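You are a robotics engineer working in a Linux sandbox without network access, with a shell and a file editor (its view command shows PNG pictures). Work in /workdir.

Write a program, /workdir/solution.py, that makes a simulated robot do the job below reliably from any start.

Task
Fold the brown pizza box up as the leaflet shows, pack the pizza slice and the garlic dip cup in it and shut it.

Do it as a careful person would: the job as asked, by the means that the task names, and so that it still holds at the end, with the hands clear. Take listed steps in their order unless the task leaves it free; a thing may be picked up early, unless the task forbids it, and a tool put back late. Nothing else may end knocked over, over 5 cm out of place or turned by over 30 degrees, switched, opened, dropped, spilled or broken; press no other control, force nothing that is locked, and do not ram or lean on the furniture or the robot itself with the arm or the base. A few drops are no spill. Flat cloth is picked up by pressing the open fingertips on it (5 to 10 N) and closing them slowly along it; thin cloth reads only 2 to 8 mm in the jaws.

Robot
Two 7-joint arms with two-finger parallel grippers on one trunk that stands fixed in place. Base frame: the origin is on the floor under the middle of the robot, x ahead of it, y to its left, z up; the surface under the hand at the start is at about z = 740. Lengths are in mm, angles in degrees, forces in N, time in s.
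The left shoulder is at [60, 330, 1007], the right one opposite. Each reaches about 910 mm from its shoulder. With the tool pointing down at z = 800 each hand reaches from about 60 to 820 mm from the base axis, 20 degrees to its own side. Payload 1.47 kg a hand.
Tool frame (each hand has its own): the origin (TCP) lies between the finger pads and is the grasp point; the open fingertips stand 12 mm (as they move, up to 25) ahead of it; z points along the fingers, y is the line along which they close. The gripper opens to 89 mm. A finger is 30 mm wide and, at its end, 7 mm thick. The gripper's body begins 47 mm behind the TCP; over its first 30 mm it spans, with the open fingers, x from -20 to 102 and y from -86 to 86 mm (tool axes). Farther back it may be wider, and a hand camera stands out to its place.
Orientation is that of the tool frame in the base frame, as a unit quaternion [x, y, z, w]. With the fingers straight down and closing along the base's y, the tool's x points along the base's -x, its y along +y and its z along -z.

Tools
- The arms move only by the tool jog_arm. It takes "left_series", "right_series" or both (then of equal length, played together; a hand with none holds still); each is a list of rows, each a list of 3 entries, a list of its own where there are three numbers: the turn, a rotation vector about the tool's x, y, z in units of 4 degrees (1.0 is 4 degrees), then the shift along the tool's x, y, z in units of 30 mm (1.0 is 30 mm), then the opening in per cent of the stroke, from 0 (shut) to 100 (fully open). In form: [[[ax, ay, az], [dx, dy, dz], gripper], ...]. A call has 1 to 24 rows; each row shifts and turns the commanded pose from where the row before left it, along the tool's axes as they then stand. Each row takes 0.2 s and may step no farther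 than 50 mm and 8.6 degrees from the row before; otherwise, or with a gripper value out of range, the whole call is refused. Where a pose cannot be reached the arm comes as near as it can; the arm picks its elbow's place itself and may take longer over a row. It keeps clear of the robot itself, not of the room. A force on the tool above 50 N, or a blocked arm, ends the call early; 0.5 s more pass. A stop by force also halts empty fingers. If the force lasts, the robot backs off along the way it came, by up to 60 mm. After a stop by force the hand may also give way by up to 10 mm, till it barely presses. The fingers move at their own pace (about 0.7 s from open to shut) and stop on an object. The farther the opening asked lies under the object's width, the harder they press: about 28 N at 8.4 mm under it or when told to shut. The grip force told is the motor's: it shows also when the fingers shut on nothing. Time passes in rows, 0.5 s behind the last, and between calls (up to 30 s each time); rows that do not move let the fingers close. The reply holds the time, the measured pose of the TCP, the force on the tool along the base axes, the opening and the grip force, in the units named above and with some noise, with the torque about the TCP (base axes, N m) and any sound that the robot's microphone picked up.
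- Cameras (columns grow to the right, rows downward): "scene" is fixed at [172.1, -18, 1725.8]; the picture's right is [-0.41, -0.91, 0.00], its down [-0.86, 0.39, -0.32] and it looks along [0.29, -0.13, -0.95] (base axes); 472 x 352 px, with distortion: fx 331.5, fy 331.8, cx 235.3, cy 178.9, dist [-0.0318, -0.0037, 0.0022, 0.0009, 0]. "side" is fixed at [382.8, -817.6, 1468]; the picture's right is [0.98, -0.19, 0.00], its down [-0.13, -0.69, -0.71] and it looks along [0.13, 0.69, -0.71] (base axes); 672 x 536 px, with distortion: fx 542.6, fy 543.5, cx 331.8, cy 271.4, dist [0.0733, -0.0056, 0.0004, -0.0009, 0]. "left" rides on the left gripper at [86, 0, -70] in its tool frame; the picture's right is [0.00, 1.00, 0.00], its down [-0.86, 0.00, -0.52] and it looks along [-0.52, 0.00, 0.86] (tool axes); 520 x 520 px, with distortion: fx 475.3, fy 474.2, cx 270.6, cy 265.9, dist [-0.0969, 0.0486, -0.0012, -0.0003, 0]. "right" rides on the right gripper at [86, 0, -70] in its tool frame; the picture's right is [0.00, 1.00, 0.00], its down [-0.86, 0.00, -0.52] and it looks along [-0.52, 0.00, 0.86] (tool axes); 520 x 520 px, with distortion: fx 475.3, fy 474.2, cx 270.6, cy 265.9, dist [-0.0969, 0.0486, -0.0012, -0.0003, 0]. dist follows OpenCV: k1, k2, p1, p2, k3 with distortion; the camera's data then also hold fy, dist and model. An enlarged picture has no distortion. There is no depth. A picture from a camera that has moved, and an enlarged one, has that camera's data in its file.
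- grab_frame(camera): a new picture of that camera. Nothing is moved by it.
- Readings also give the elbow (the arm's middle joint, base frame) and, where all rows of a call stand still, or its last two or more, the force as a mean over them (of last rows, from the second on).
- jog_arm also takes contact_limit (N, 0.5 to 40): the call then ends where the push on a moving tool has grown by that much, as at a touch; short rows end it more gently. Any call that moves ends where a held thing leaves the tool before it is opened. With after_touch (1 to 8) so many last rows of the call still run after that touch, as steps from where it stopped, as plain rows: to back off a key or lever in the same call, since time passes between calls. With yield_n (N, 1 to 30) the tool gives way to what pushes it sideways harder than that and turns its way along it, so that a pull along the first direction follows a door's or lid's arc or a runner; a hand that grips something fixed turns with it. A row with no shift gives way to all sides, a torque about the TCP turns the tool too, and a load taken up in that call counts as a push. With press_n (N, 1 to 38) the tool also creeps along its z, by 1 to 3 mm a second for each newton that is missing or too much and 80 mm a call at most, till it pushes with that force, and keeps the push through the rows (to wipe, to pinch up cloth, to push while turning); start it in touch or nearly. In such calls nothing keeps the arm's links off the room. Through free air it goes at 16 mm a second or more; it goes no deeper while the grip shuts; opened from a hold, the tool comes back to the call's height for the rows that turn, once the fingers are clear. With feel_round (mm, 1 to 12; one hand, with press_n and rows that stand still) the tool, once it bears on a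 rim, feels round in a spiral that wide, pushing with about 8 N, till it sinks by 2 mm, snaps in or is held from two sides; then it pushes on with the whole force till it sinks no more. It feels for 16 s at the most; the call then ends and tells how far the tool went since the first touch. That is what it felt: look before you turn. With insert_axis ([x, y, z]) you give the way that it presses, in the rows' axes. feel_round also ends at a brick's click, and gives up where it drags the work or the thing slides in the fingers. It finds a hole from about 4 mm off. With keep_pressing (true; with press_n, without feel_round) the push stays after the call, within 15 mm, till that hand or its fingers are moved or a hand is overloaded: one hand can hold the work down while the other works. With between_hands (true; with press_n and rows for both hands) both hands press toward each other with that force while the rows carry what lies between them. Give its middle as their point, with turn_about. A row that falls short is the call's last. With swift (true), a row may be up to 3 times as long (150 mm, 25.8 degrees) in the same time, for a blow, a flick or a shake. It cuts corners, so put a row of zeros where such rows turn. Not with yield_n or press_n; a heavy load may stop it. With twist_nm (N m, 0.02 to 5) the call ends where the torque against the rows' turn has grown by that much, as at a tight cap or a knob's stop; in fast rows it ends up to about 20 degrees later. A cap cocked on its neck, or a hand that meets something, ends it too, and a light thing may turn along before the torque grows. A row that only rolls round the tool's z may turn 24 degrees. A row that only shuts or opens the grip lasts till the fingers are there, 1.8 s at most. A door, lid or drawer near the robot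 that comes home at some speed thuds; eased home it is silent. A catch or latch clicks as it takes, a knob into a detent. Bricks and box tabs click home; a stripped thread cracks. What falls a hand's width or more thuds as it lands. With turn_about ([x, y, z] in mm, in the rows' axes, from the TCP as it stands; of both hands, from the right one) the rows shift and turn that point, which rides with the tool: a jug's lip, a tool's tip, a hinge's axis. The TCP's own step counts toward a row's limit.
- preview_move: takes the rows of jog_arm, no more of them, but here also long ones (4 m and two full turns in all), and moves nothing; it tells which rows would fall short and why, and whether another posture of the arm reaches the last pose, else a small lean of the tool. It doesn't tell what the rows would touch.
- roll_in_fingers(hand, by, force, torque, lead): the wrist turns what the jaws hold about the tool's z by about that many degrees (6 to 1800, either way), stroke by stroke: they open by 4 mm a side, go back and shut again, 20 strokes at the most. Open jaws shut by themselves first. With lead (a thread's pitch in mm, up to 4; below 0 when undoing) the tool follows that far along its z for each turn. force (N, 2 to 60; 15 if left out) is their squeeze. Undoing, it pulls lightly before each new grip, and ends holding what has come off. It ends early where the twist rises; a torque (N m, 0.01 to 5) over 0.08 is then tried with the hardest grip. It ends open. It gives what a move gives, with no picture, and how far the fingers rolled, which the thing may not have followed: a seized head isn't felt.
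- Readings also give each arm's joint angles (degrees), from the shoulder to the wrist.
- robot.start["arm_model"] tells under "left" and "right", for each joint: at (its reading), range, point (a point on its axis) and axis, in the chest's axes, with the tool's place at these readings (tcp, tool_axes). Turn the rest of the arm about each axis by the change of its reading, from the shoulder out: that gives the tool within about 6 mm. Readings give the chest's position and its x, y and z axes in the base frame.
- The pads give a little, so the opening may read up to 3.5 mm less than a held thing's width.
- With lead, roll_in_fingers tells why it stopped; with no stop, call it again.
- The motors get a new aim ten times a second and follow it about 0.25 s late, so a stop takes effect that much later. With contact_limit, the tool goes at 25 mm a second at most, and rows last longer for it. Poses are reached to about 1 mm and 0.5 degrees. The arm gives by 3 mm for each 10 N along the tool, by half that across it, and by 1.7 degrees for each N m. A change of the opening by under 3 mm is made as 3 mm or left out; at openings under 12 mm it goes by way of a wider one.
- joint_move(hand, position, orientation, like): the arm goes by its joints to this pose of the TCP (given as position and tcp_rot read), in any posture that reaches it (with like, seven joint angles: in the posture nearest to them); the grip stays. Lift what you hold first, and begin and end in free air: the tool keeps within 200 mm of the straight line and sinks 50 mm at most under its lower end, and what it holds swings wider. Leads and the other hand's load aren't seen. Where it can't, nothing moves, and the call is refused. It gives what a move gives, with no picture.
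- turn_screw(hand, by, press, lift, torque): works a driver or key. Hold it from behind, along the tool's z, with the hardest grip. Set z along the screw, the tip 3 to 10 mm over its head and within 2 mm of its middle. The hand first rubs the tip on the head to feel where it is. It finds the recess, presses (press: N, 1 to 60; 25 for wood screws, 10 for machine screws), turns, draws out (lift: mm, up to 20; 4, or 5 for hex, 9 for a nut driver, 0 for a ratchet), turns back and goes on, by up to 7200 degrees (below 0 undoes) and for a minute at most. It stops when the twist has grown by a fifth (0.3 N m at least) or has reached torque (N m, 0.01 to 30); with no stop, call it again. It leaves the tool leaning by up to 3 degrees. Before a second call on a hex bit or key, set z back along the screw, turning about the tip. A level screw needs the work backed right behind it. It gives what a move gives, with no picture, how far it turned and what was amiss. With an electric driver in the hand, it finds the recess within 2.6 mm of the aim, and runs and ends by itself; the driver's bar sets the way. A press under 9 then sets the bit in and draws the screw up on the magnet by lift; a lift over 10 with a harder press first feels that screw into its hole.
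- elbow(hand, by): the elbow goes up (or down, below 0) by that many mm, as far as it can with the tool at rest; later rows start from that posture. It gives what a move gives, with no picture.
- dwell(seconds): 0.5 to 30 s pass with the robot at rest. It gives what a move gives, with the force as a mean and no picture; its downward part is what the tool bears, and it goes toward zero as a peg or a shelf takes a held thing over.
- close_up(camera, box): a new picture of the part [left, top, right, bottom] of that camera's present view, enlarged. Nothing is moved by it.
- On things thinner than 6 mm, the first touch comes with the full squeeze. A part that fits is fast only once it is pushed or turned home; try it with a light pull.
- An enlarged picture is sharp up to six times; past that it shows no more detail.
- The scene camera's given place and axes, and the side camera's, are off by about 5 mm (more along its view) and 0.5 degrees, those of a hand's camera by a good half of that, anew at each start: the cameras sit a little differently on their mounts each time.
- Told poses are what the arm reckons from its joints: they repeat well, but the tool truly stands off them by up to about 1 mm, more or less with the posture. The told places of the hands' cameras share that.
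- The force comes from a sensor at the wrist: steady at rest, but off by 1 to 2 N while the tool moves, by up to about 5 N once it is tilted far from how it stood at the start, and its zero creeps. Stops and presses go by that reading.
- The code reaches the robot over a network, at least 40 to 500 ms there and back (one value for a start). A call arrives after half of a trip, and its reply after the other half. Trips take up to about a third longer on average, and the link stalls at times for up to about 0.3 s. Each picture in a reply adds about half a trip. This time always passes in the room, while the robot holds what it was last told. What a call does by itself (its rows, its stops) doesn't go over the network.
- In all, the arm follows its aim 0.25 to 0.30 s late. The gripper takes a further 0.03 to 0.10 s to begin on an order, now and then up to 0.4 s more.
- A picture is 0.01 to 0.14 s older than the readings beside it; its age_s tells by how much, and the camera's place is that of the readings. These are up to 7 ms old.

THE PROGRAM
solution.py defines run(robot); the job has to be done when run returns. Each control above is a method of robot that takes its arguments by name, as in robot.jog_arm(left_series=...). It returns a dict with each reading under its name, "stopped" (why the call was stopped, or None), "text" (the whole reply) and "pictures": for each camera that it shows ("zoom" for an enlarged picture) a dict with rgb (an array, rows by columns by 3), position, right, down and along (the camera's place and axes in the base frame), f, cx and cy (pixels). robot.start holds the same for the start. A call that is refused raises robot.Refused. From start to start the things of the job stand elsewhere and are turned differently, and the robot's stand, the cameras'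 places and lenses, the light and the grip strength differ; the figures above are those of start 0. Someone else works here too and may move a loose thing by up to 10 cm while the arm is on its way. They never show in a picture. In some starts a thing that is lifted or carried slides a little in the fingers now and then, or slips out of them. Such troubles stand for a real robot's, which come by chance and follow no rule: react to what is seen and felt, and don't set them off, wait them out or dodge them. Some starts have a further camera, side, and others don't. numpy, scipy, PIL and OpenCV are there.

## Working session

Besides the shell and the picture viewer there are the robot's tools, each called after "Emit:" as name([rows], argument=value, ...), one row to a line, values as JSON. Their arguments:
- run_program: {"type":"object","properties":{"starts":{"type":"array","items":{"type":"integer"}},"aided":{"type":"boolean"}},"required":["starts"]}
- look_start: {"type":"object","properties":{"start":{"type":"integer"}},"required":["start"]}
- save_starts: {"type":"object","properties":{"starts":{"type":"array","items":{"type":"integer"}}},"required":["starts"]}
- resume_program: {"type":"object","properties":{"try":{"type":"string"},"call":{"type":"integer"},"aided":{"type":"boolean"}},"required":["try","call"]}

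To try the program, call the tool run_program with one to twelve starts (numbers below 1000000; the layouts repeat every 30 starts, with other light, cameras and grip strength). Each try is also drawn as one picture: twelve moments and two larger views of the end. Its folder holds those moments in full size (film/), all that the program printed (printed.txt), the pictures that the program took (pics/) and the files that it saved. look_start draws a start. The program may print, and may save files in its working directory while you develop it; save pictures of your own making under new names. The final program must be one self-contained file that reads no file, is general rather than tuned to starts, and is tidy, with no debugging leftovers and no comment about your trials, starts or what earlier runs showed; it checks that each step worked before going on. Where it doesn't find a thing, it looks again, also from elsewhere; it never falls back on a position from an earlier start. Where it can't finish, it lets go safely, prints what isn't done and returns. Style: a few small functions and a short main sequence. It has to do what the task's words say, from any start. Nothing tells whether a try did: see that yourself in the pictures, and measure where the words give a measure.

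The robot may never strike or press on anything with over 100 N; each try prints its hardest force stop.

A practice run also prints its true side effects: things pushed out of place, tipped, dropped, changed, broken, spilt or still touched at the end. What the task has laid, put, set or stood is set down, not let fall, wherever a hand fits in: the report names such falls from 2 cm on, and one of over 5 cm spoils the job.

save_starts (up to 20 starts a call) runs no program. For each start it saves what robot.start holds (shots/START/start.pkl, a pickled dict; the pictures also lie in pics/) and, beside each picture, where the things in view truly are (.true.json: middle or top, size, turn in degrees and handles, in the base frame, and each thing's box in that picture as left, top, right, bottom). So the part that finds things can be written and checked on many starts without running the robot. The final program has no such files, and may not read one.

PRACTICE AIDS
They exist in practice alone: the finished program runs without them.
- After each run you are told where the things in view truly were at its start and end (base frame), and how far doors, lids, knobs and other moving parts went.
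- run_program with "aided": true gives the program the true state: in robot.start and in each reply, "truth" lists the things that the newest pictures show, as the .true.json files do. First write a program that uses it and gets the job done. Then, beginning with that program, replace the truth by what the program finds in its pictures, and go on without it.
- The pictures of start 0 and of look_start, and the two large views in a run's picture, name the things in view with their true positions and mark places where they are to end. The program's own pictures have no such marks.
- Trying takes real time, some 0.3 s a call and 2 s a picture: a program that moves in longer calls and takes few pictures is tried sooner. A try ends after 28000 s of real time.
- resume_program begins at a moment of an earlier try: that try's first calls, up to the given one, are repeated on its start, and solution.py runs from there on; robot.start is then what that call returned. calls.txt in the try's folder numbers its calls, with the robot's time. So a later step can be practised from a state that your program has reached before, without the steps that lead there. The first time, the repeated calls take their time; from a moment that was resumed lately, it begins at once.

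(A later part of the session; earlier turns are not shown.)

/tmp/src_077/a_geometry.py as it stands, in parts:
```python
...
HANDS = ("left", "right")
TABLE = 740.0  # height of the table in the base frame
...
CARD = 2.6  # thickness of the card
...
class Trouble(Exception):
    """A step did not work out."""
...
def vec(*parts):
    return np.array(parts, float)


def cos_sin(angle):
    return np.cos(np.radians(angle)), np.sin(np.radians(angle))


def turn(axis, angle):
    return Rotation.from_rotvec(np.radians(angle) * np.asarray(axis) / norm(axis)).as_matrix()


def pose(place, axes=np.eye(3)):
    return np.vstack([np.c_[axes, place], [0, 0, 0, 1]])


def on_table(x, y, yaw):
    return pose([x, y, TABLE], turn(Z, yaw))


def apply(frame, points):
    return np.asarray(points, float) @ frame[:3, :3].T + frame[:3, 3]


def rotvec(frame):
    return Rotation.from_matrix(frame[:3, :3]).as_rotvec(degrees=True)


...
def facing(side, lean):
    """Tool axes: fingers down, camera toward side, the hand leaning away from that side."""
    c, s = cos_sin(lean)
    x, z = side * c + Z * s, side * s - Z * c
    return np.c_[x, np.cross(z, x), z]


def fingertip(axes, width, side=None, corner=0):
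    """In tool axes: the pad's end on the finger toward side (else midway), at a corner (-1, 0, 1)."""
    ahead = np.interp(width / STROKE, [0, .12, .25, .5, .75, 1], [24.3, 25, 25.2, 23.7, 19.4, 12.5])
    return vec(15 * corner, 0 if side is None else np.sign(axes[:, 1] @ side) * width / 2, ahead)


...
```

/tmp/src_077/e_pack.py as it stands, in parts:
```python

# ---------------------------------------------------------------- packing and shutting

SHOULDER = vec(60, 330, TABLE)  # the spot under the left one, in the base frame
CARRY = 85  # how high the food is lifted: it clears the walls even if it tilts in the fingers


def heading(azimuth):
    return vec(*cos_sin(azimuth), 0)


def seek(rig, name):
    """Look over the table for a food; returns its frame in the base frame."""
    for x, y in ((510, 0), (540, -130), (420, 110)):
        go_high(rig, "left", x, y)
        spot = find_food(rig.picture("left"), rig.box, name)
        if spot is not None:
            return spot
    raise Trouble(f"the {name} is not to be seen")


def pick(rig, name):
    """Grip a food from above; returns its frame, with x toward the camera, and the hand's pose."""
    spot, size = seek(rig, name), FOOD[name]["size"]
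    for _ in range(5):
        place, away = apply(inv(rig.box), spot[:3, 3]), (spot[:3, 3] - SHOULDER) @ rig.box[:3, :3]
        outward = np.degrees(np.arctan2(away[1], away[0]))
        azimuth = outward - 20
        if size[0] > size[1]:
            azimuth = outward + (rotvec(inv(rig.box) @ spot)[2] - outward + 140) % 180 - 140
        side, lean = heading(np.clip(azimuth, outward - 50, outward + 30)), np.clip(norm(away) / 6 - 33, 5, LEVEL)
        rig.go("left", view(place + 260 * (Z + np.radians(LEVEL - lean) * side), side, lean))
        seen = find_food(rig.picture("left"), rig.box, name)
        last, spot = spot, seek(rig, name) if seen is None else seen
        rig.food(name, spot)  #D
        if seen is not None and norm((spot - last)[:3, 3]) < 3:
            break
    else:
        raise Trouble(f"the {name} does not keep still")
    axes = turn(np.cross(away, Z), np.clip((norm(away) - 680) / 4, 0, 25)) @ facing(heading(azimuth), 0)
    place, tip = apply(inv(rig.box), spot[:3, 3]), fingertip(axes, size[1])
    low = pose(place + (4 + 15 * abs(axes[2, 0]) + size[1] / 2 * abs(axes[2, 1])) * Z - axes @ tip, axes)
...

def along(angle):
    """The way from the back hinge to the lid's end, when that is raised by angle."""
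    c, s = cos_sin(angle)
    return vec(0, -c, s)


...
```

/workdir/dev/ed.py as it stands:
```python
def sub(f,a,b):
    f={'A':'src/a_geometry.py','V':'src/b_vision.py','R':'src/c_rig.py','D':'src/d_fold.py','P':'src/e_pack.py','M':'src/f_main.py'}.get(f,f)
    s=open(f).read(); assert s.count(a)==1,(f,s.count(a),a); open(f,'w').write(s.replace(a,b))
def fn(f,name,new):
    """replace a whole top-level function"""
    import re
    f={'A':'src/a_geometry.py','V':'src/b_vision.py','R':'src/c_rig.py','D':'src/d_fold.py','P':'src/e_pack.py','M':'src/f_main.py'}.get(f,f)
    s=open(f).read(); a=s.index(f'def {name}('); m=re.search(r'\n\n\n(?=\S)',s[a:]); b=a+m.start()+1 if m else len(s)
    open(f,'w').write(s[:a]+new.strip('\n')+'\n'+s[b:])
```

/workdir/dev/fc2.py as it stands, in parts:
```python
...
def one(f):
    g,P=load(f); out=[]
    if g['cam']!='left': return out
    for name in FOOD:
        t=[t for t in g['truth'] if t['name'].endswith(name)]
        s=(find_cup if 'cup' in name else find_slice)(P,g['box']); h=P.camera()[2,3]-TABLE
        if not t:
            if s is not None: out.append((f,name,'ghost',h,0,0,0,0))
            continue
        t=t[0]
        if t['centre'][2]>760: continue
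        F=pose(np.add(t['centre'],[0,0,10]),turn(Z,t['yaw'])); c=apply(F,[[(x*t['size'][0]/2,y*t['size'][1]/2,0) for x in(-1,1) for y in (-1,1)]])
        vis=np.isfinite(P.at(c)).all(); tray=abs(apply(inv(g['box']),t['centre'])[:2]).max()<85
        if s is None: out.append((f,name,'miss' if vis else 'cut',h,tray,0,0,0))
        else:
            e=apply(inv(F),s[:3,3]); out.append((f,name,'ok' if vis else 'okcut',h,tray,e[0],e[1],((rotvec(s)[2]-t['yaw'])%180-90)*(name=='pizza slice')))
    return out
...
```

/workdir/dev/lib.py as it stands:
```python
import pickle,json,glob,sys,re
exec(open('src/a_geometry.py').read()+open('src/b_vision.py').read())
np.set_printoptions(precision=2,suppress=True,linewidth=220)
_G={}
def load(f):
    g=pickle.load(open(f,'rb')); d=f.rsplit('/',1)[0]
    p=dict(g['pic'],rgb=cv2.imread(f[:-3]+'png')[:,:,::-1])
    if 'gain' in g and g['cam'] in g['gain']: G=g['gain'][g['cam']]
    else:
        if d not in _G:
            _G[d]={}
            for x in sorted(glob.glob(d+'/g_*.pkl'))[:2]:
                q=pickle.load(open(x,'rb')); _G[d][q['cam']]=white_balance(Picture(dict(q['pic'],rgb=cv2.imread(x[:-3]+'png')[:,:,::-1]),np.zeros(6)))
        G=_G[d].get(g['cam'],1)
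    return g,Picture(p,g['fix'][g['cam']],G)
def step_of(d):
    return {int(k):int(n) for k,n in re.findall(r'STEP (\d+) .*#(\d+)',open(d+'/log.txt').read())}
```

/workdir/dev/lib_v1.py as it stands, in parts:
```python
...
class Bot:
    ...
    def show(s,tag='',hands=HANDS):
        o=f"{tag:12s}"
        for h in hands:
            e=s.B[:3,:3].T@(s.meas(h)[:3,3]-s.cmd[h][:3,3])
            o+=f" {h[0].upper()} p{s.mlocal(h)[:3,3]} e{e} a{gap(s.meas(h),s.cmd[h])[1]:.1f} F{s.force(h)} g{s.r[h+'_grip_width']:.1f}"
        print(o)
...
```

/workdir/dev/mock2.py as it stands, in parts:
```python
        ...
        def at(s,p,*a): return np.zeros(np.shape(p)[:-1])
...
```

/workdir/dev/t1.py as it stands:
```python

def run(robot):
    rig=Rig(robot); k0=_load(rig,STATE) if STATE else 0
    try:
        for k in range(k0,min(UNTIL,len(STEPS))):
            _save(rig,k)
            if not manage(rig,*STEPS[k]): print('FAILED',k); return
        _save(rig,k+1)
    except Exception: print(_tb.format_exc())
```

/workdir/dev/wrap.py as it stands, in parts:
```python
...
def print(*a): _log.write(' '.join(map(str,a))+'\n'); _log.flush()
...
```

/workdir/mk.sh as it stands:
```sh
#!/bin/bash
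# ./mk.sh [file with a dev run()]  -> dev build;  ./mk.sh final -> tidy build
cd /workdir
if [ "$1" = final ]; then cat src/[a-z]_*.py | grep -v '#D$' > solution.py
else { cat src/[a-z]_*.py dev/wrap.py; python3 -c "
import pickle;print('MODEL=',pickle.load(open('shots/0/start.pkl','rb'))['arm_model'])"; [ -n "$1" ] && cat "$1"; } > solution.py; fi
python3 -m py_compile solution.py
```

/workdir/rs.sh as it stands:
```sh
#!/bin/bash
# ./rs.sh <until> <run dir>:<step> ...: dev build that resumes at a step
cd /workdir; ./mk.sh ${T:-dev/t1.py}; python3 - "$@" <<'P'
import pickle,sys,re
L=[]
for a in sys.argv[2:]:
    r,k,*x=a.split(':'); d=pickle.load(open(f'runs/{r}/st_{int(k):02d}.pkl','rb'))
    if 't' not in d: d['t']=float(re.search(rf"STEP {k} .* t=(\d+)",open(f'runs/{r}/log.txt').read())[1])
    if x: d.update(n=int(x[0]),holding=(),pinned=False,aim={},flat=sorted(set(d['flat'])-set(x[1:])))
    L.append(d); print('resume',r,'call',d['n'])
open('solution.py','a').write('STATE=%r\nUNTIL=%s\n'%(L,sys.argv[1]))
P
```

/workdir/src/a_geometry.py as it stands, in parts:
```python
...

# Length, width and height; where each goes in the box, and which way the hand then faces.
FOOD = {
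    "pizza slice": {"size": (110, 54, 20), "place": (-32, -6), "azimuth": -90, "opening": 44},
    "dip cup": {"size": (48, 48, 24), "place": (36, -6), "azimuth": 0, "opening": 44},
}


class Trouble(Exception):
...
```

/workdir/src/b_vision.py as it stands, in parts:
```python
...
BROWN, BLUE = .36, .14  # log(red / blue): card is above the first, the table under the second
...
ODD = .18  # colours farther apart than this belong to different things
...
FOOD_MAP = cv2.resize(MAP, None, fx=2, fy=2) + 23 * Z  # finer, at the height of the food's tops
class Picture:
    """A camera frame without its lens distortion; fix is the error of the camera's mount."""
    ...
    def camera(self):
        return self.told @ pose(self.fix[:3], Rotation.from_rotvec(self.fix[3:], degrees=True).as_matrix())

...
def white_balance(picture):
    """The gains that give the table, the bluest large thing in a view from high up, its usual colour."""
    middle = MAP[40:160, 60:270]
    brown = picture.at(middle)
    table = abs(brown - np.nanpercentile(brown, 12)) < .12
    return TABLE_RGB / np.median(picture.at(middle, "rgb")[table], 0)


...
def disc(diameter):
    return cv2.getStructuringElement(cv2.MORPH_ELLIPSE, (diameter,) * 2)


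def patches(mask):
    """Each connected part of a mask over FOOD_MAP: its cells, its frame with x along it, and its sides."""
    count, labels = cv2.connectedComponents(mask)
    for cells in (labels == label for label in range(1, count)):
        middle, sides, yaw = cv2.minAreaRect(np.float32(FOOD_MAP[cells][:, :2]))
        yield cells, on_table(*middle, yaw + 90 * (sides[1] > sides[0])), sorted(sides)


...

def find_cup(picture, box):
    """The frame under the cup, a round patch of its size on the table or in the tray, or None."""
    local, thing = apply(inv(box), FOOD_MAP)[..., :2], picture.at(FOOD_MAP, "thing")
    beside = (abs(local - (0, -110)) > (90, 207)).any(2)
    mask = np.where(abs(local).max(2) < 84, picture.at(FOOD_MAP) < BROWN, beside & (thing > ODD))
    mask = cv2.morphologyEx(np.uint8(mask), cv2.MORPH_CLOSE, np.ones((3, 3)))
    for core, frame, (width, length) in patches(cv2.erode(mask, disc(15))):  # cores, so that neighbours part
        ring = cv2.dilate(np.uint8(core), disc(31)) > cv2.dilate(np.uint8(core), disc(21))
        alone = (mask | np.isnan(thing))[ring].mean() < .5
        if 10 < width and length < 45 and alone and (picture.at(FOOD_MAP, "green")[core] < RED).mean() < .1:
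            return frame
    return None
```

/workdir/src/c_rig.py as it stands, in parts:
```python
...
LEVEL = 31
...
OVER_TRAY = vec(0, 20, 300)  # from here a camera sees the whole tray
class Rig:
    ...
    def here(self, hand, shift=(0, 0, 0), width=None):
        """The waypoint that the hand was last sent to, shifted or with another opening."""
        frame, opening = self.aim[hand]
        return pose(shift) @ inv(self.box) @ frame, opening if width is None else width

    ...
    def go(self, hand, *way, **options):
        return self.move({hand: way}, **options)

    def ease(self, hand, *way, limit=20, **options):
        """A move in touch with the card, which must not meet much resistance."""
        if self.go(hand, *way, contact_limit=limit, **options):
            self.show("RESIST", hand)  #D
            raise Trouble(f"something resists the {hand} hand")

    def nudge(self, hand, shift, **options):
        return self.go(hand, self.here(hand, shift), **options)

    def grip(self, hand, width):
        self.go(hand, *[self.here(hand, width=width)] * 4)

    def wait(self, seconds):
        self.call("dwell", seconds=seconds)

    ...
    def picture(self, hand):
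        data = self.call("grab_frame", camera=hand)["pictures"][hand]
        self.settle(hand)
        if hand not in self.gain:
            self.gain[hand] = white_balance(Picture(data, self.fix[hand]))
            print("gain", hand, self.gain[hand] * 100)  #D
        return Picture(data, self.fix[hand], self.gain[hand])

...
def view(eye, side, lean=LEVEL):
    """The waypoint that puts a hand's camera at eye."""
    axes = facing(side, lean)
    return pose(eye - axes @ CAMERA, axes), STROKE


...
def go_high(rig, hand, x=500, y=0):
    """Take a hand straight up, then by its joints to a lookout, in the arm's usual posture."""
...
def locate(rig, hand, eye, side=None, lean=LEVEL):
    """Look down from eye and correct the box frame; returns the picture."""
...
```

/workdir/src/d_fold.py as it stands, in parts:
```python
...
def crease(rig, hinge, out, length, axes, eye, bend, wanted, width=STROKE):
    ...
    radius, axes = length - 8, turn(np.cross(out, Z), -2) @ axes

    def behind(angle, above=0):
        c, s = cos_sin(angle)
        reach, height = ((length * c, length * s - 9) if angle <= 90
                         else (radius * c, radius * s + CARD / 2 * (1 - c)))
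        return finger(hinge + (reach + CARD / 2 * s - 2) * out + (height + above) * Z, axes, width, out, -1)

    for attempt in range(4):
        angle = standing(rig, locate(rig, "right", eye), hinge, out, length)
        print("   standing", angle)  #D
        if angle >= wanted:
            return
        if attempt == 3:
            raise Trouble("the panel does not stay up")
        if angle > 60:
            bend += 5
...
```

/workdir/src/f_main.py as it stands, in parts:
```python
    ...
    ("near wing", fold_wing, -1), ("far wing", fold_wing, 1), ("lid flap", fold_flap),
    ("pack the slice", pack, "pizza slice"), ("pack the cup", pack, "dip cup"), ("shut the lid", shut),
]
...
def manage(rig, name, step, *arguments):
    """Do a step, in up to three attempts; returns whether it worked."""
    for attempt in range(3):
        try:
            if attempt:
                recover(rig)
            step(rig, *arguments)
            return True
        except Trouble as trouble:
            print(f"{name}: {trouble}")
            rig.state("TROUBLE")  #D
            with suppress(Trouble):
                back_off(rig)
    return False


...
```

```bash
cd /workdir; cat > /tmp/e.py <<'E'
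exec(open('dev/ed.py').read())
sub('A','''
# Length, width and height; where each goes in the box, and which way the hand then faces.
FOOD = {
    "pizza slice": {"size": (110, 54, 20), "place": (-32, -6), "azimuth": -90, "opening": 44},
    "dip cup": {"size": (48, 48, 24), "place": (36, -6), "azimuth": 0, "opening": 44},
}
''','')
s=open('src/e_pack.py').read()
s='''

# ---------------------------------------------------------------- packing and shutting

# How each food is found and held, where it goes in the box, and which way the hand then faces.
Food = namedtuple("Food", "name find width opening place azimuth")
SLICE = Food("pizza slice", find_slice, 54, 48, vec(-32, -6, CARD), -90)  # a harder grip would dent it
CUP = Food("dip cup", find_cup, 48, 44, vec(36, -6, CARD), 0)
SHOULDER = vec(60, 330, TABLE)  # the spot under the left one, in the base frame
NEAR = 165  # food whose middle is this near that of the tray, along X and Y, may touch a wall


def heading(azimuth):
    return vec(*cos_sin(azimuth), 0)


def gripping(rig):
    return rig.reading["left_grip_force"] > .7


def seek(rig, food):
    """Look for a food in the tray, then over the table; returns its frame in the base frame."""
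    spot = food.find(locate(rig, "left", OVER_TRAY), rig.box)
    for x, y in ((510, 0), (540, -130), (420, 110)):
        if spot is None:
            go_high(rig, "left", x, y)
            spot = food.find(rig.picture("left"), rig.box)
    if spot is None:
        raise Trouble(f"the {food.name} is not to be seen")
    return spot


def approach(rig, food):
    """Look at a food from close above till it keeps still; returns its frame, with x toward the camera."""
    spot = seek(rig, food)
    for _ in range(5):
        place, away = apply(inv(rig.box), spot[:3, 3]), (spot[:3, 3] - SHOULDER) @ rig.box[:3, :3]
        outward = np.degrees(np.arctan2(away[1], away[0]))
        azimuth = outward - 20
        if food is SLICE:
            azimuth = outward + (rotvec(inv(rig.box) @ spot)[2] - outward + 140) % 180 - 140
        elif abs(place).max() < NEAR:  # the fingers go in alongside the nearest wall
            azimuth = -90 * (abs(place[1]) > abs(place[0]))
        side, lean = heading(np.clip(azimuth, outward - 50, outward + 30)), np.clip(norm(away) / 6 - 33, 5, LEVEL)
        rig.go("left", view(place + 260 * (Z + np.radians(LEVEL - lean) * side), side, lean))
        seen = food.find(rig.picture("left"), rig.box)
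        rig.food(food.name, seen)  #D
        if seen is not None and norm((seen - spot)[:3, 3]) < 3:
            return pose(apply(inv(rig.box), seen[:3, 3]), turn(Z, azimuth))
        spot = seek(rig, food) if seen is None else seen
    raise Trouble(f"the {food.name} does not keep still")


def pick(rig, food):
    """Grip a food from above; returns its frame and the hand's pose."""
    spot = approach(rig, food)
    place, width = spot[:3, 3], food.width + 18
    away = place - apply(inv(rig.box), SHOULDER)
    axes = turn(np.cross(away, Z), np.clip((norm(away) - 680) / 4, 0, 25)) @ facing(spot[:3, 0], 0)
    above = 5 + 15 * abs(axes[2, 0]) + food.width / 2 * abs(axes[2, 1])
    low = pose(place + above * Z - axes @ fingertip(axes, food.width), axes)
    rig.go("left", (pose(90 * Z) @ low, width), (pose(50 * Z) @ low, width))
    seen = food.find(rig.picture("left"), rig.box)
    rig.food(food.name, seen)  #D
    if seen is None or norm(apply(inv(rig.box), seen[:3, 3]) - place) > 14:
        raise Trouble(f"the {food.name} has moved")
    rig.ease("left", (low, width), step=3, limit=3)
    rig.grip("left", food.opening)
    rig.wait(.5)
    rig.show(f"grip {rig.reading['left_grip_force']}", "left")  #D
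    if not gripping(rig):
        raise Trouble(f"the {food.name} is not between the fingers")
    return spot, low


def pack(rig, food):
    """Carry a food low over the table, lift it over the front wall and set it down in the tray."""
    spot, low = pick(rig, food)

    def held(place, azimuth, height=None):
        height = height or np.interp(abs(place).max(), [NEAR, NEAR + 35], [78, 36])
        return pose(place + height * Z, turn(Z, azimuth)) @ inv(spot) @ low, food.opening

    start, azimuth = spot[:3, 3], rotvec(spot)[2]
    entry = food.place if abs(start).max() < NEAR else vec(food.place[0], NEAR, CARD)
    way = map(held, np.linspace(start, entry, 5), np.linspace(azimuth, food.azimuth, 5))
    try:
        rig.go("left", *way, held(food.place, food.azimuth), held(food.place, food.azimuth, 16), step=30, loaded=True)
        rig.show(f"over {rig.reading['left_grip_force']}", "left")  #D
    finally:
        if gripping(rig):
            rig.nudge("left", (low[2, 3] + CARD - rig.here("left")[0][2, 3]) * Z, step=3, contact_limit=3)
    rig.show(f"down {rig.reading['left_grip_force']}", "left")  #D
    rig.grip("left", food.width + 10)
    rig.nudge("left", 90 * Z, step=15)
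    seen = seek(rig, food)
    rig.food(food.name, seen)  #D
    if norm(apply(inv(rig.box), seen[:3, 3]) - food.place) > 18:
        raise Trouble(f"the {food.name} is not in its place")


'''+s[s.index('def along('):]
open('src/e_pack.py','w').write(s)
sub('A','import re\n','import re\nfrom collections import namedtuple\n')
sub('M','pack, "pizza slice"','pack, SLICE'); sub('M','pack, "dip cup"','pack, CUP')
sub('M','up to three attempts','up to four attempts'); sub('M','attempt in range(3)','attempt in range(4)')
E
python3 /tmp/e.py; sed -i 's/for name in FOOD:/for name in ("pizza slice","dip cup"):/' dev/fc2.py
cat > dev/fc4.py <<'E'
exec(open('dev/lib.py').read())
from multiprocessing import Pool
import collections
def one(s):
    d=pickle.load(open(f'shots/{s}/start.pkl','rb')); t=json.load(open(f'shots/{s}/pics/000_scene.true.json'))
    if isinstance(t,dict): t=t['things']
    b=[x for x in t if x['name']=='brown pizza box'][0]; box=on_table(*b['centre'][:2],b['yaw']-180); out=[]
    for h in HANDS:
        P=Picture(d['pictures'][h],np.zeros(6)); G=white_balance(P)
        if G[2]/G[0]>1.3 and s!=34: G=1
        P=Picture(d['pictures'][h],np.zeros(6),G)
        for name,f in (('pizza slice',find_slice),('dip cup',find_cup)):
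            x=[x for x in t if x['name'].endswith(name)]
            if not x: continue
            x=x[0]; F=pose(np.add(x['centre'],[0,0,10]),turn(Z,x['yaw'])); c=apply(F,[[(i*x['size'][0]/2,j*x['size'][1]/2,0) for i in(-1,1) for j in (-1,1)]])
            vis=np.isfinite(P.at(c)).all(); r=f(P,box)
            if r is None: out.append((name,'miss' if vis else 'cut',f'{s}{h[0]}',0,0,0))
            else: e=apply(inv(F),r[:3,3]); out.append((name,('ok' if vis else 'okcut') if norm(e[:2])<30 else 'false',f'{s}{h[0]}',e[0],e[1],((rotvec(r)[2]-x['yaw'])%180-90)*(name=='pizza slice')))
    return out
G=collections.defaultdict(list)
for o in Pool(6).map(one,range(130)):
    for r in o: G[r[:2]].append(r)
for k in sorted(G):
    a=np.array([r[3:] for r in G[k]],float); print(k,len(a),abs(a).mean(0),abs(a).max(0),[r[2] for r in G[k]][:12] if k[1] in('miss','false') else '')
E
python3 dev/fc4.py; grep -n "find_food\|FOOD\|packed" dev/mock2.py
```

```text
('dip cup', 'cut') 156 [0. 0. 0.] [0. 0. 0.] 
('dip cup', 'false') 2 [205.71 368.64   0.  ] [359.54 436.59   0.  ] ['77r', '117r']
('dip cup', 'ok') 94 [2.14 2.05 0.  ] [8.51 6.15 0.  ] 
('dip cup', 'okcut') 8 [2.41 2.37 0.  ] [4.85 4.93 0.  ] 
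('pizza slice', 'cut') 144 [0. 0. 0.] [0. 0. 0.] 
('pizza slice', 'miss') 1 [0. 0. 0.] [0. 0. 0.] ['87l']
('pizza slice', 'ok') 107 [2.45 4.95 1.22] [ 8.88 15.24  4.  ] 
('pizza slice', 'okcut') 8 [3.3  5.33 1.38] [7.99 8.49 4.66] 
15:    def find_packed(p,b,name):
17:    def find_food(p,b,name):
30:    g.update(find_box=find_box,best_place=best_place,standing=standing,table_map=lambda *p:None,find_food=find_food,find_packed=find_packed,fit_box=lambda p,box,*a,**k:(box,999))
numpy/lib/_nanfunctions_impl.py:1406: RuntimeWarning: All-NaN slice encountered
  return _nanquantile_unchecked(
numpy/_core/fromnumeric.py:3860: RuntimeWarning: Mean of empty slice.
  return _methods._mean(a, axis=axis, dtype=dtype,
numpy/_core/_methods.py:136: RuntimeWarning: invalid value encountered in divide
  ret = um.true_divide(
```

```bash
cd /workdir; python3 - <<'E'
import cv2,numpy as np
cv2.imwrite('pics/m.png',np.hstack([cv2.imread(f'shots/{s}/pics/000_{h}.png') for s,h in ((77,'right'),(117,'right'),(87,'left'))]))
E
cat dev/mock2.py
```

```text
"""dry run of the new program: kinematics only, vision and touch faked"""
import sys;sys.path.insert(0,'/workdir/dev')
from mock import *
os.makedirs('/tmp/mock',exist_ok=True); os.chdir('/tmp/mock')
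def dry(n,place=None,entry='run'):
    g={}; exec(compile(open('/workdir/solution.py').read(),'solution','exec'),g); m=Mock(n); b=[t for t in m.truth if t['name']=='brown pizza box'][0]
    T0=g['on_table'](*b['centre'][:2],b['yaw']-180) if place is None else g['on_table'](*place[:3]); st={'box':None,'k':0}
    def find_box(brown,flat):
        return T0 if st['box'] is None else st['rig'].box
    def best_place(brown,box,flat):
        st['box']=1
        if place is not None: return box if 'slots' in flat or len(place)<4 else g['on_table'](place[0],place[3],place[2])
        return g['on_table'](450,-115,0)
    def standing(*a): st['k']+=1; return 90 if st['k']%2==0 else 30
    def find_packed(p,b,name):
        st[name]=st.get(name,0)+1; return np.zeros((200*(st[name]>1),3))
    def find_food(p,b,name):
        t=[t for t in m.truth if t["name"].endswith(name)][0]; return g["on_table"](*t["centre"][:2],t["yaw"]+90)
    class Pic:
        def at(s,p,*a): return np.zeros(np.shape(p)[:-1])
    R=g['Rig']; mv=R.move
    def move(s,ways,**k):
        st['rig']=s
        try: r=mv(s,ways,**k)
        except g['Trouble'] as e: r=False
        s.heard='click click'
        return r or k.get('contact_limit') in(2,3,8)
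    R.move=move; R.picture=lambda s,h:(s.call('dwell',seconds=0),Pic())[1]; w=R.width; R.width=lambda s,h:max(w(s,h),8)
    lf=g['lift']; g['lift']=lambda *a:(lf(*a),True)[1]
    g.update(find_box=find_box,best_place=best_place,standing=standing,table_map=lambda *p:None,find_food=find_food,find_packed=find_packed,fit_box=lambda p,box,*a,**k:(box,999))
    g.update(st.get('extra',{})); 
    if 'MOCK' in g: g['MOCK'](g,m)
    g[entry](m); g['_log'].flush(); L=open('log.txt').read()
    if 'Traceback' in L: print(L[L.index('Traceback'):][:900])
    return m
if __name__=='__main__':
    for a in sys.argv[1:]:
        p=eval(a); m=dry(p) if isinstance(p,int) else dry(1,p)
        print(a,'calls',m.n,'time',round(m.t),'close',clearance(m) if not os.environ.get('FAST') else '','short',m.short)
```

View /workdir/pics/m.png

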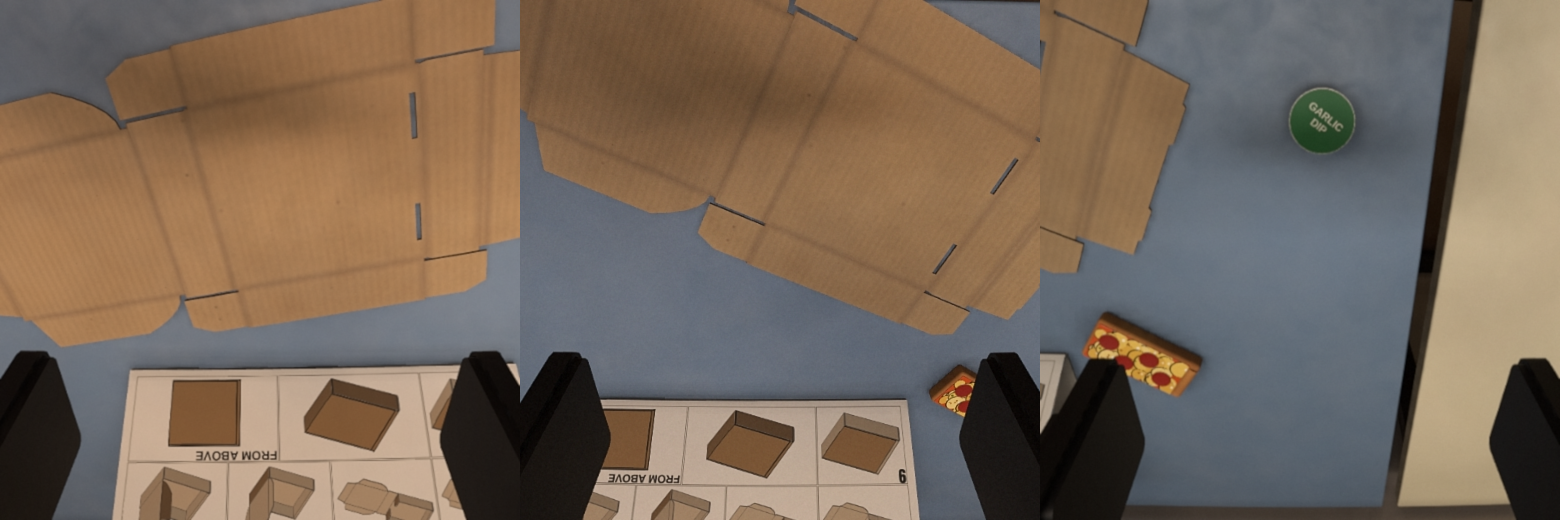

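```bash
cd /workdir; cat > dev/fc5.py <<'E'
exec(open('dev/lib.py').read())
o=[]
for d in sorted(glob.glob('runs/083_*')+glob.glob('runs/077_*')+glob.glob('runs/074_*')):
    st=step_of(d)
    if 17 not in st: continue
    for f in [x for x in sorted(glob.glob(d+'/g_*.pkl')) if st[15]<int(x[-7:-4])<=st[17]]:
        g=pickle.load(open(f,'rb')); t=[t for t in g['truth'] if 'cup' in t['name']]
        if not t or g['cam']!='left' or t[0]['centre'][2]>760: continue
        g,P=load(f); G=np.stack(np.meshgrid(np.arange(-10,11,2.),np.arange(-10,11,2.),[12]),-1)[:,:,0]+t[0]['centre']
        v=P.at(G,'green')-P.at(G)/2
        if np.isfinite(v).all(): o.append((np.percentile(v,75),np.mean(v),f))
o.sort(); print(len(o),[(round(float(a),2),round(float(b),2),f[5:-4]) for a,b,f in o[:8]])
E
python3 dev/fc5.py
```

```text
123 [(-0.33, -0.35, '077_start33/g_401'), (-0.01, -0.03, '083_start102/g_361'), (-0.0, -0.01, '077_start35/g_389'), (-0.0, -0.03, '083_start109/g_386'), (0.01, 0.0, '077_start33/g_414'), (0.01, 0.01, '083_start82/g_360'), (0.02, 0.02, '083_start44/g_390'), (0.02, 0.01, '074_start0/g_440')]
```

```bash
cd /workdir; cat > /tmp/e.py <<'E'
exec(open('dev/ed.py').read())
fn('V','find_cup','''
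def find_cup(picture, box):
    """The frame under the cup, a round patch of its size on the table or in the tray, or None."""
    local, thing = apply(inv(box), FOOD_MAP)[..., :2], picture.at(FOOD_MAP, "thing")
    pale, beside = picture.at(FOOD_MAP) < BROWN, (abs(local - (0, -110)) > (90, 207)).any(2)
    mask = np.where(abs(local).max(2) < 84, pale, beside & (thing > ODD))
    mask = cv2.morphologyEx(np.uint8(mask), cv2.MORPH_CLOSE, np.ones((3, 3)))
    for core, frame, (width, length) in patches(cv2.erode(mask, disc(15))):  # cores, so that neighbours part
        ring = cv2.dilate(np.uint8(core), disc(31)) > cv2.dilate(np.uint8(core), disc(21))
        if 10 < width and length < 45 and pale[core].mean() > .8 and (mask | np.isnan(thing))[ring].mean() < .5:
            return frame
    return None
''')
s=open('dev/mock2.py').read()
a=s.index('    def find_packed'); b=s.index('    class Pic')
s=s[:a]+'''    def finder(name,K):
        def find(p,b):
            if st.get(name+'down'): return b@g['pose'](g[K].place)
            t=[t for t in m.truth if t["name"].endswith(name)][0]; return g["on_table"](*t["centre"][:2],t["yaw"]+90)
        return find
    for K in ('SLICE','CUP'): g[K]=g[K]._replace(find=finder(g[K].name,K))
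    g['STEPS'][15:17]=[('pack the slice',g['pack'],g['SLICE']),('pack the cup',g['pack'],g['CUP'])]
    pk=g['pick']
    def pick(rig,food): r=pk(rig,food); st[food.name+'down']=1; return r
    g['pick']=pick; g['gripping']=lambda rig:True
'''+s[b:]
s=s.replace('find_food=find_food,find_packed=find_packed,','').replace("r or k.get('contact_limit') in(2,3,8)","r or (k.get('contact_limit') in(2,3,8) and not (k.get('step')==3 and sys._getframe(2).f_code.co_name=='ease'))")
open('dev/mock2.py','w').write(s)
E
python3 /tmp/e.py; python3 dev/fc4.py 2>/dev/null | grep cup; python3 dev/fc2.py | grep cup; ./mk.sh dev/t1.py; FAST=1 python3 dev/mock2.py 0 7; tail -22 /tmp/mock/log.txt | head -12 | cut -c1-150; ./rs.sh 17 083_start107:15 083_start44:15 083_start97:15 083_start103:15
```

```text
('dip cup', 'cut') 158 [0. 0. 0.] [0. 0. 0.] 
('dip cup', 'ok') 94 [2.14 2.05 0.  ] [8.51 6.15 0.  ] 
('dip cup', 'okcut') 8 [2.41 2.37 0.  ] [4.85 4.93 0.  ] 
('dip cup', 'table', 'high', 'ok') 50 [0.77 0.67 0.  ] [1.98 3.15 0.  ] 077_start36/g_337
('dip cup', 'table', 'low', 'cut') 42 [0. 0. 0.] [0. 0. 0.] 074_start0/g_420
('dip cup', 'table', 'low', 'ok') 22 [0.62 0.6  0.  ] [1.37 1.27 0.  ] 074_start20/g_416
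('dip cup', 'table', 'low', 'okcut') 2 [109.54 182.44   0.  ] [218.51 364.05   0.  ] 074_start28/g_371
('dip cup', 'table', 'near', 'cut') 85 [0. 0. 0.] [0. 0. 0.] 074_start0/g_412
('dip cup', 'table', 'near', 'ok') 24 [0.44 0.57 0.  ] [1.54 1.27 0.  ] 077_start38/g_363
('dip cup', 'table', 'near', 'okcut') 5 [1.79 0.96 0.  ] [3.49 2.82 0.  ] 077_start33/g_406
('dip cup', 'tray', 'near', 'ok') 20 [0.88 0.63 0.  ] [1.41 1.84 0.  ] 077_start36/g_375
0 calls 405 time 617 close  short []
7 calls 380 time 586 close  short []
food #339 dip cup  true(box)[ 17.5 377.4  12. ] yaw4 tilt0 err[0. 0.] 0.0
grip 0     L p[ 17.6 377.3  28.1] e[ 0.1 -0.1  0.1] F[0. 0. 0.] g44.0 | 
over 0     L p[36.  -6.1 46.6] e[ 0.  -0.1  0. ] F[0. 0. 0.] g44.0 | 
down 0     L p[36.  -6.1 30.6] e[ 0.  -0.1  0. ] F[0. 0. 0.] g44.0 | 
locate 999 #348 t=531 box[-41.7 142.2] yaw25.2 | 
food #348 dip cup  true(box)[ 17.5 377.4  12. ] yaw4 tilt0 err[  23.7 -383.1] -4.2
STEP 17 shut the lid #348 t=531 at [ 448.6 -110.6] 1
locate 999 #350 t=531 box[-41.7 142.2] yaw25.2 | 
90         L p[  0.1 120.9  45.1] e[ 0.1 -0.1  0.1] F[0. 0. 0.] g50.0 R p[  -0.  -138.3  209.5] e[-0.  0.  0.] F[0. 0. 0.] g50.0 | 
70         L p[  0.1 120.9  45.1] e[ 0.1 -0.1  0.1] F[0. 0. 0.] g50.0 R p[  0.  -63.5  90.1] e[ 0.  -0.   0.1] F[0. 0. 0.] g50.0 | 
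tuck       L p[ 0.  92.5 97.8] e[ 0.  -0.1  0. ] F[0. 0. 0.] g50.0 R p[  0.  -63.5  90.1] e[ 0.  -0.   0.1] F[0. 0. 0.] g50.0 | 
lower79    L p[ 0.  96.1 85.6] e[ 0.  -0.1  0.1] F[0. 0. 0.] g50.0 R p[  0. -60.  85.] e[ 0.  -0.   0.1] F[0. 0. 0.] g50.0 | 
resume 083_start107 call 355
resume 083_start44 call 332
resume 083_start97 call 356
resume 083_start103 call 362
```

Emit:
resume_program(try="083_start107", call=355, aided=true)

```text
start 107: the program ran to its end; ended at 773 s after 38 calls; force stops 0; side effects: none; picture: runs/087_start107/film.png
truly, at the start (base frame, mm): brown pizza box middle [489.0, -157.0, 741.0], turned -169.0 degrees; pizza slice middle [537.0, 212.0, 750.0], turned -137.0 degrees; brown pizza box inside top [489.0, -159.0, 743.0], turned -169.0 degrees; garlic dip cup middle [374.0, 197.0, 752.0], turned 44.0 degrees; brown pizza box left back ear middle [620.0, -248.0, 741.0], turned to 0.0 degrees (shut 90.0, open 0.0); pizza box leaflet middle [788.0, -136.0, 873.0], turned -89.0 degrees; brown pizza box back wall middle [512.0, -271.0, 741.0], turned to -0.0 degrees (shut 90.0, open 0.0); brown pizza box left lid wing middle [633.0, -362.0, 741.0], turned to 0.0 degrees (shut 90.0, open 0.0); brown pizza box left side middle [597.0, -135.0, 741.0], turned to 0.0 degrees (shut 90.0, open 0.0); brown pizza box lid middle [534.0, -379.0, 741.0], turned to 0.0 degrees (shut 90.0, open 0.0); brown pizza box right back ear middle [403.0, -292.0, 741.0], turned to 0.0 degrees (shut 90.0, open 0.0); brown pizza box right lid wing middle [435.0, -402.0, 741.0], turned to 0.0 degrees (shut 90.0, open 0.0); brown pizza box left front ear middle [574.0, -20.0, 741.0], turned to -0.0 degrees (shut 90.0, open 0.0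); brown pizza box lid flap middle [555.0, -483.0, 741.0], turned to 0.0 degrees (shut 90.0, open 0.0); brown pizza box right side middle [380.0, -179.0, 741.0], turned to 0.0 degrees (shut 90.0, open 0.0); brown pizza box front wall middle [466.0, -44.0, 741.0], turned to -0.0 degrees (shut 90.0, open 0.0)
truly, at the end (base frame, mm): brown pizza box middle [467.0, -121.0, 741.0], turned -178.0 degrees; pizza slice middle [436.0, -132.0, 753.0], turned -178.0 degrees; brown pizza box inside top [467.0, -122.0, 743.0], turned -178.0 degrees; garlic dip cup middle [505.0, -124.0, 755.0], turned 89.0 degrees; brown pizza box lid flap middle [479.0, -399.0, 873.0], turned to 68.3 degrees (shut 90.0, open 0.0); brown pizza box wall top middle [463.0, -32.0, 790.0], turned to 80.6 degrees (shut 90.0, open 0.0); brown pizza box inner wall middle [463.0, -36.0, 767.0], turned to 98.4 degrees (shut 90.0, open 0.0); brown pizza box front wall middle [463.0, -29.0, 766.0], turned to 89.5 degrees (shut 90.0, open 0.0); brown pizza box left front ear middle [520.0, -30.0, 766.0], turned to 89.6 degrees (shut 90.0, open 0.0); brown pizza box right front ear middle [406.0, -35.0, 765.0], turned to 89.6 degrees (shut 90.0, open 0.0); brown pizza box left side middle [553.0, -117.0, 766.0], turned to 89.3 degrees (shut 90.0, open 0.0); brown pizza box right side middle [381.0, -124.0, 766.0], turned to 90.9 degrees (shut 90.0, open 0.0); brown pizza box lid middle [476.0, -328.0, 810.0], turned to -0.8 degrees (shut 90.0, open 0.0); brown pizza box right lid wing middle [395.0, -325.0, 828.0], turned to 93.4 degrees (shut 90.0, open 0.0); brown pizza box left lid wing middle [556.0, -318.0, 828.0], turned to 94.4 degrees (shut 90.0, open 0.0); brown pizza box left back ear middle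 [530.0, -209.0, 766.0], turned to 85.0 degrees (shut 90.0, open 0.0)
truly, parts that move: brown pizza box left back ear turns from 90 (shut) to 0 (open) degrees: 0 at the start, -28.3 to 150.1 on the way, 85 at the end; brown pizza box back wall turns from 90 (shut) to 0 (open) degrees: -0 at the start, -0 to 86.2 on the way, 31.2 at the end; brown pizza box left lid wing turns from 90 (shut) to 0 (open) degrees: 0 at the start, 0 to 160.2 on the way, 94.4 at the end; brown pizza box left side turns from 90 (shut) to 0 (open) degrees: 0 at the start, 0 to 146.9 on the way, 89.3 at the end; brown pizza box lid turns from 90 (shut) to 0 (open) degrees: 0 at the start, -1.4 to 5.4 on the way, -0.8 at the end; brown pizza box right back ear turns from 90 (shut) to 0 (open) degrees: 0 at the start, -60.8 to 153.3 on the way, 87.1 at the end; brown pizza box right lid wing turns from 90 (shut) to 0 (open) degrees: 0 at the start, 0 to 158.3 on the way, 93.4 at the end; brown pizza box left front ear turns from 90 (shut) to 0 (open) degrees: -0 at the start, -28.4 to 144.9 on the way, 89.6 at the end
```

Emit:
resume_program(try="083_start44", call=332, aided=true)

```text
start 44: the program ran to its end; ended at 706 s after 38 calls; force stops 0; side effects: none; picture: runs/088_start44/film.png
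truly, at the start (base frame, mm): brown pizza box middle [474.0, -7.0, 741.0], turned -165.0 degrees; pizza slice middle [651.0, 331.0, 750.0], turned -4.0 degrees; brown pizza box inside top [475.0, -9.0, 743.0], turned -165.0 degrees; garlic dip cup middle [382.0, 245.0, 752.0], turned -46.0 degrees; brown pizza box right side middle [367.0, -36.0, 741.0], turned to 0.0 degrees (shut 90.0, open 0.0); brown pizza box back wall middle [505.0, -119.0, 741.0], turned to -0.0 degrees (shut 90.0, open 0.0); brown pizza box left side middle [581.0, 22.0, 741.0], turned to 0.0 degrees (shut 90.0, open 0.0); brown pizza box right back ear middle [398.0, -148.0, 741.0], turned to 0.0 degrees (shut 90.0, open 0.0); brown pizza box front wall middle [444.0, 104.0, 741.0], turned to -0.0 degrees (shut 90.0, open 0.0); brown pizza box left back ear middle [611.0, -90.0, 741.0], turned to 0.0 degrees (shut 90.0, open 0.0); brown pizza box wall top middle [437.0, 131.0, 741.0], turned to -0.0 degrees (shut 90.0, open 0.0); brown pizza box right front ear middle [337.0, 77.0, 741.0], turned to -0.0 degrees (shut 90.0, open 0.0); brown pizza box left front ear middle [550.0, 135.0, 741.0], turned to -0.0 degrees (shut 90.0, open 0.0); brown pizza box inner wall middle [430.0, 157.0, 741.0], turned to 0.0 degrees (shut 90.0, open 0.0); brown pizza box lid middle [534.0, -226.0, 741.0], turned to 0.0 degrees (shut 90.0, open 0.0); brown pizza box right lid wing middle [437.0, -255.0, 741.0], turned to 0.0 degrees (shut 90.0, open 0.0)
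truly, at the end (base frame, mm): brown pizza box middle [465.0, -110.0, 741.0], turned -176.0 degrees; pizza slice middle [433.0, -114.0, 753.0], turned 4.0 degrees; brown pizza box inside top [465.0, -112.0, 743.0], turned -176.0 degrees; garlic dip cup middle [503.0, -113.0, 755.0], turned -5.0 degrees; brown pizza box lid flap middle [486.0, -389.0, 872.0], turned to 67.6 degrees (shut 90.0, open 0.0); brown pizza box wall top middle [458.0, -22.0, 790.0], turned to 80.9 degrees (shut 90.0, open 0.0); brown pizza box inner wall middle [458.0, -26.0, 767.0], turned to 98.1 degrees (shut 90.0, open 0.0); brown pizza box front wall middle [458.0, -19.0, 766.0], turned to 89.5 degrees (shut 90.0, open 0.0); brown pizza box left front ear middle [515.0, -18.0, 766.0], turned to 89.6 degrees (shut 90.0, open 0.0); brown pizza box right front ear middle [401.0, -26.0, 765.0], turned to 89.6 degrees (shut 90.0, open 0.0); brown pizza box right side middle [379.0, -117.0, 766.0], turned to 90.6 degrees (shut 90.0, open 0.0); brown pizza box left side middle [551.0, -104.0, 766.0], turned to 89.6 degrees (shut 90.0, open 0.0); brown pizza box lid middle [481.0, -317.0, 810.0], turned to -0.6 degrees (shut 90.0, open 0.0); brown pizza box left lid wing middle [560.0, -305.0, 827.0], turned to 95.8 degrees (shut 90.0, open 0.0); brown pizza box right lid wing middle [400.0, -317.0, 827.0], turned to 94.0 degrees (shut 90.0, open 0.0); brown pizza box right back ear middle [412.0, -205.0, 765.0], turned to 86.0 degrees (shut 90.0, open 0.0)
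truly, parts that move: brown pizza box right side turns from 90 (shut) to 0 (open) degrees: 0 at the start, 0 to 154.8 on the way, 90.6 at the end; brown pizza box back wall turns from 90 (shut) to 0 (open) degrees: -0 at the start, -0.1 to 86.9 on the way, 30.8 at the end; brown pizza box left side turns from 90 (shut) to 0 (open) degrees: 0 at the start, 0 to 149.1 on the way, 89.6 at the end; brown pizza box right back ear turns from 90 (shut) to 0 (open) degrees: 0 at the start, -58.8 to 150.8 on the way, 86 at the end; brown pizza box front wall turns from 90 (shut) to 0 (open) degrees: -0 at the start, -0.2 to 90.5 on the way, 89.5 at the end; brown pizza box left back ear turns from 90 (shut) to 0 (open) degrees: 0 at the start, -37.5 to 149.8 on the way, 84.6 at the end; brown pizza box wall top turns from 90 (shut) to 0 (open) degrees: -0 at the start, -0.4 to 97.7 on the way, 80.9 at the end; brown pizza box right front ear turns from 90 (shut) to 0 (open) degrees: -0 at the start, -58.9 to 145.7 on the way, 89.6 at the end
```

```bash
cd /workdir; for d in $(ls -d runs/* | tail -2); do echo == $d; sed 's/ | .*//' $d/log.txt | cut -c1-150; done; cp runs/074_start28/g_371.png pics/m.png
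```

```text
== runs/087_start107
STEP 15 pack the slice #355 t=703 at [ 467.  -121.1] 2
locate 56  #357 t=705 box[-0.2 -0.5] yaw-0.2
food #363 pizza slice  true(box)[ 82.8 329.5  10. ] yaw131 tilt0 err[-2.5  3.5] 0.0
food #365 pizza slice  true(box)[ 82.8 329.5  10. ] yaw131 tilt0 err[-0.5  1.5] 0.0
grip 0.8   L p[ 80.3 332.9  25.7] e[0.3 0.2 0.1] F[ 0.4 -0.2  0.8] g49.3
over 1.4   L p[-32.2  -6.4  44.9] e[-0.2 -0.4 -0.5] F[ 0.2 -0.6  0.3] g49.0
down 2.0   L p[-31.8  -6.   28.6] e[ 0.2 -0.  -0.8] F[-0.  -0.4  0.5] g49.0
locate 56  #374 t=736 box[-0.1 -0.8] yaw-0.3
food #374 pizza slice  true(box)[-31.5 -10.5  13. ] yaw90 tilt0 err[-0.  5.] 0.7
STEP 16 pack the cup #374 t=736 at [ 467.1 -120.2] 2
locate 56  #376 t=738 box[-0.3 -0.5] yaw-0.3
food #382 dip cup  true(box)[-80.5 321.   12. ] yaw132 tilt0 err[0. 1.] -44.0
food #384 dip cup  true(box)[-80.5 321.   12. ] yaw132 tilt0 err[0.5 0.5] 1.0
grip 17.6  L p[-79.9 322.6  29.2] e[0.5 0.6 1.2] F[ 0.2 -0.4  1. ] g47.6
over 17.9  L p[37.2 -5.2 48.6] e[1.2 0.8 2. ] F[ 0.3 -0.2  0.2] g47.6
down 17.2  L p[36.7 -5.  32.1] e[0. 0. 0.] F[-0.2 -0.5  0.6] g47.6
locate 56  #393 t=773 box[-0.6 -0.7] yaw-0.3
food #393 dip cup  true(box)[37.2 -5.2 15. ] yaw177 tilt0 err[0. 0.] 1.0
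STEP 17 shut the lid #393 t=773 at [ 467.6 -120.3] 2
== runs/088_start44
STEP 15 pack the slice #332 t=636 at [ 464.7 -110.5] 4
locate 56  #334 t=638 box[0.3 0.5] yaw-0.5
food #340 pizza slice  true(box)[220.6 425.4  10. ] yaw81 tilt0 err[ 0. -5.] 1.3
food #342 pizza slice  true(box)[220.6 425.4  10. ] yaw81 tilt0 err[ 0. -8.] 1.3
grip 2.6   L p[220.7 420.3  27.9] e[ 0.5 -0.2  1.1] F[-0.3  0.3  0.5] g47.9
over 2.5   L p[-31.6  -7.   45.8] e[ 0.4 -1.   0.4] F[-0.2  0.5 -1. ] g47.9
down 2.5   L p[-31.6  -6.7  30.7] e[0. 0. 0.] F[ 0.   0.4 -0.2] g47.9
locate 56  #351 t=672 box[-0.7  0.6] yaw-0.6
food #351 pizza slice  true(box)[-32.9  -0.8  13. ] yaw89 tilt0 err[ 2. -5.] 1.4
STEP 16 pack the cup #351 t=672 at [ 465.7 -110.6] 5
locate 56  #353 t=673 box[0.5 0.6] yaw-0.5
food #359 dip cup  true(box)[-54.5 361.   12. ] yaw40 tilt0 err[0. 0.] -44.0
food #361 dip cup  true(box)[-54.5 361.   12. ] yaw40 tilt0 err[0. 0.] -44.0
grip 17.6  L p[-53.3 361.6  29.1] e[1.2 0.6 1.1] F[-0.2  0.4  0.1] g47.3
over 18.2  L p[37.7 -6.3 47.7] e[ 1.7 -0.3  1.1] F[-0.2  0.1 -0.5] g47.3
down 18.1  L p[37.7 -6.  38.2] e[0. 0. 0.] F[-0.3  0.3  0.3] g47.3
locate 56  #370 t=705 box[0.7 0.5] yaw-0.5
food #370 dip cup  true(box)[38.3 -5.5 15. ] yaw80 tilt0 err[ 0. -1.] -85.0
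STEP 17 shut the lid #370 t=705 at [ 464.4 -110.6] 5
```

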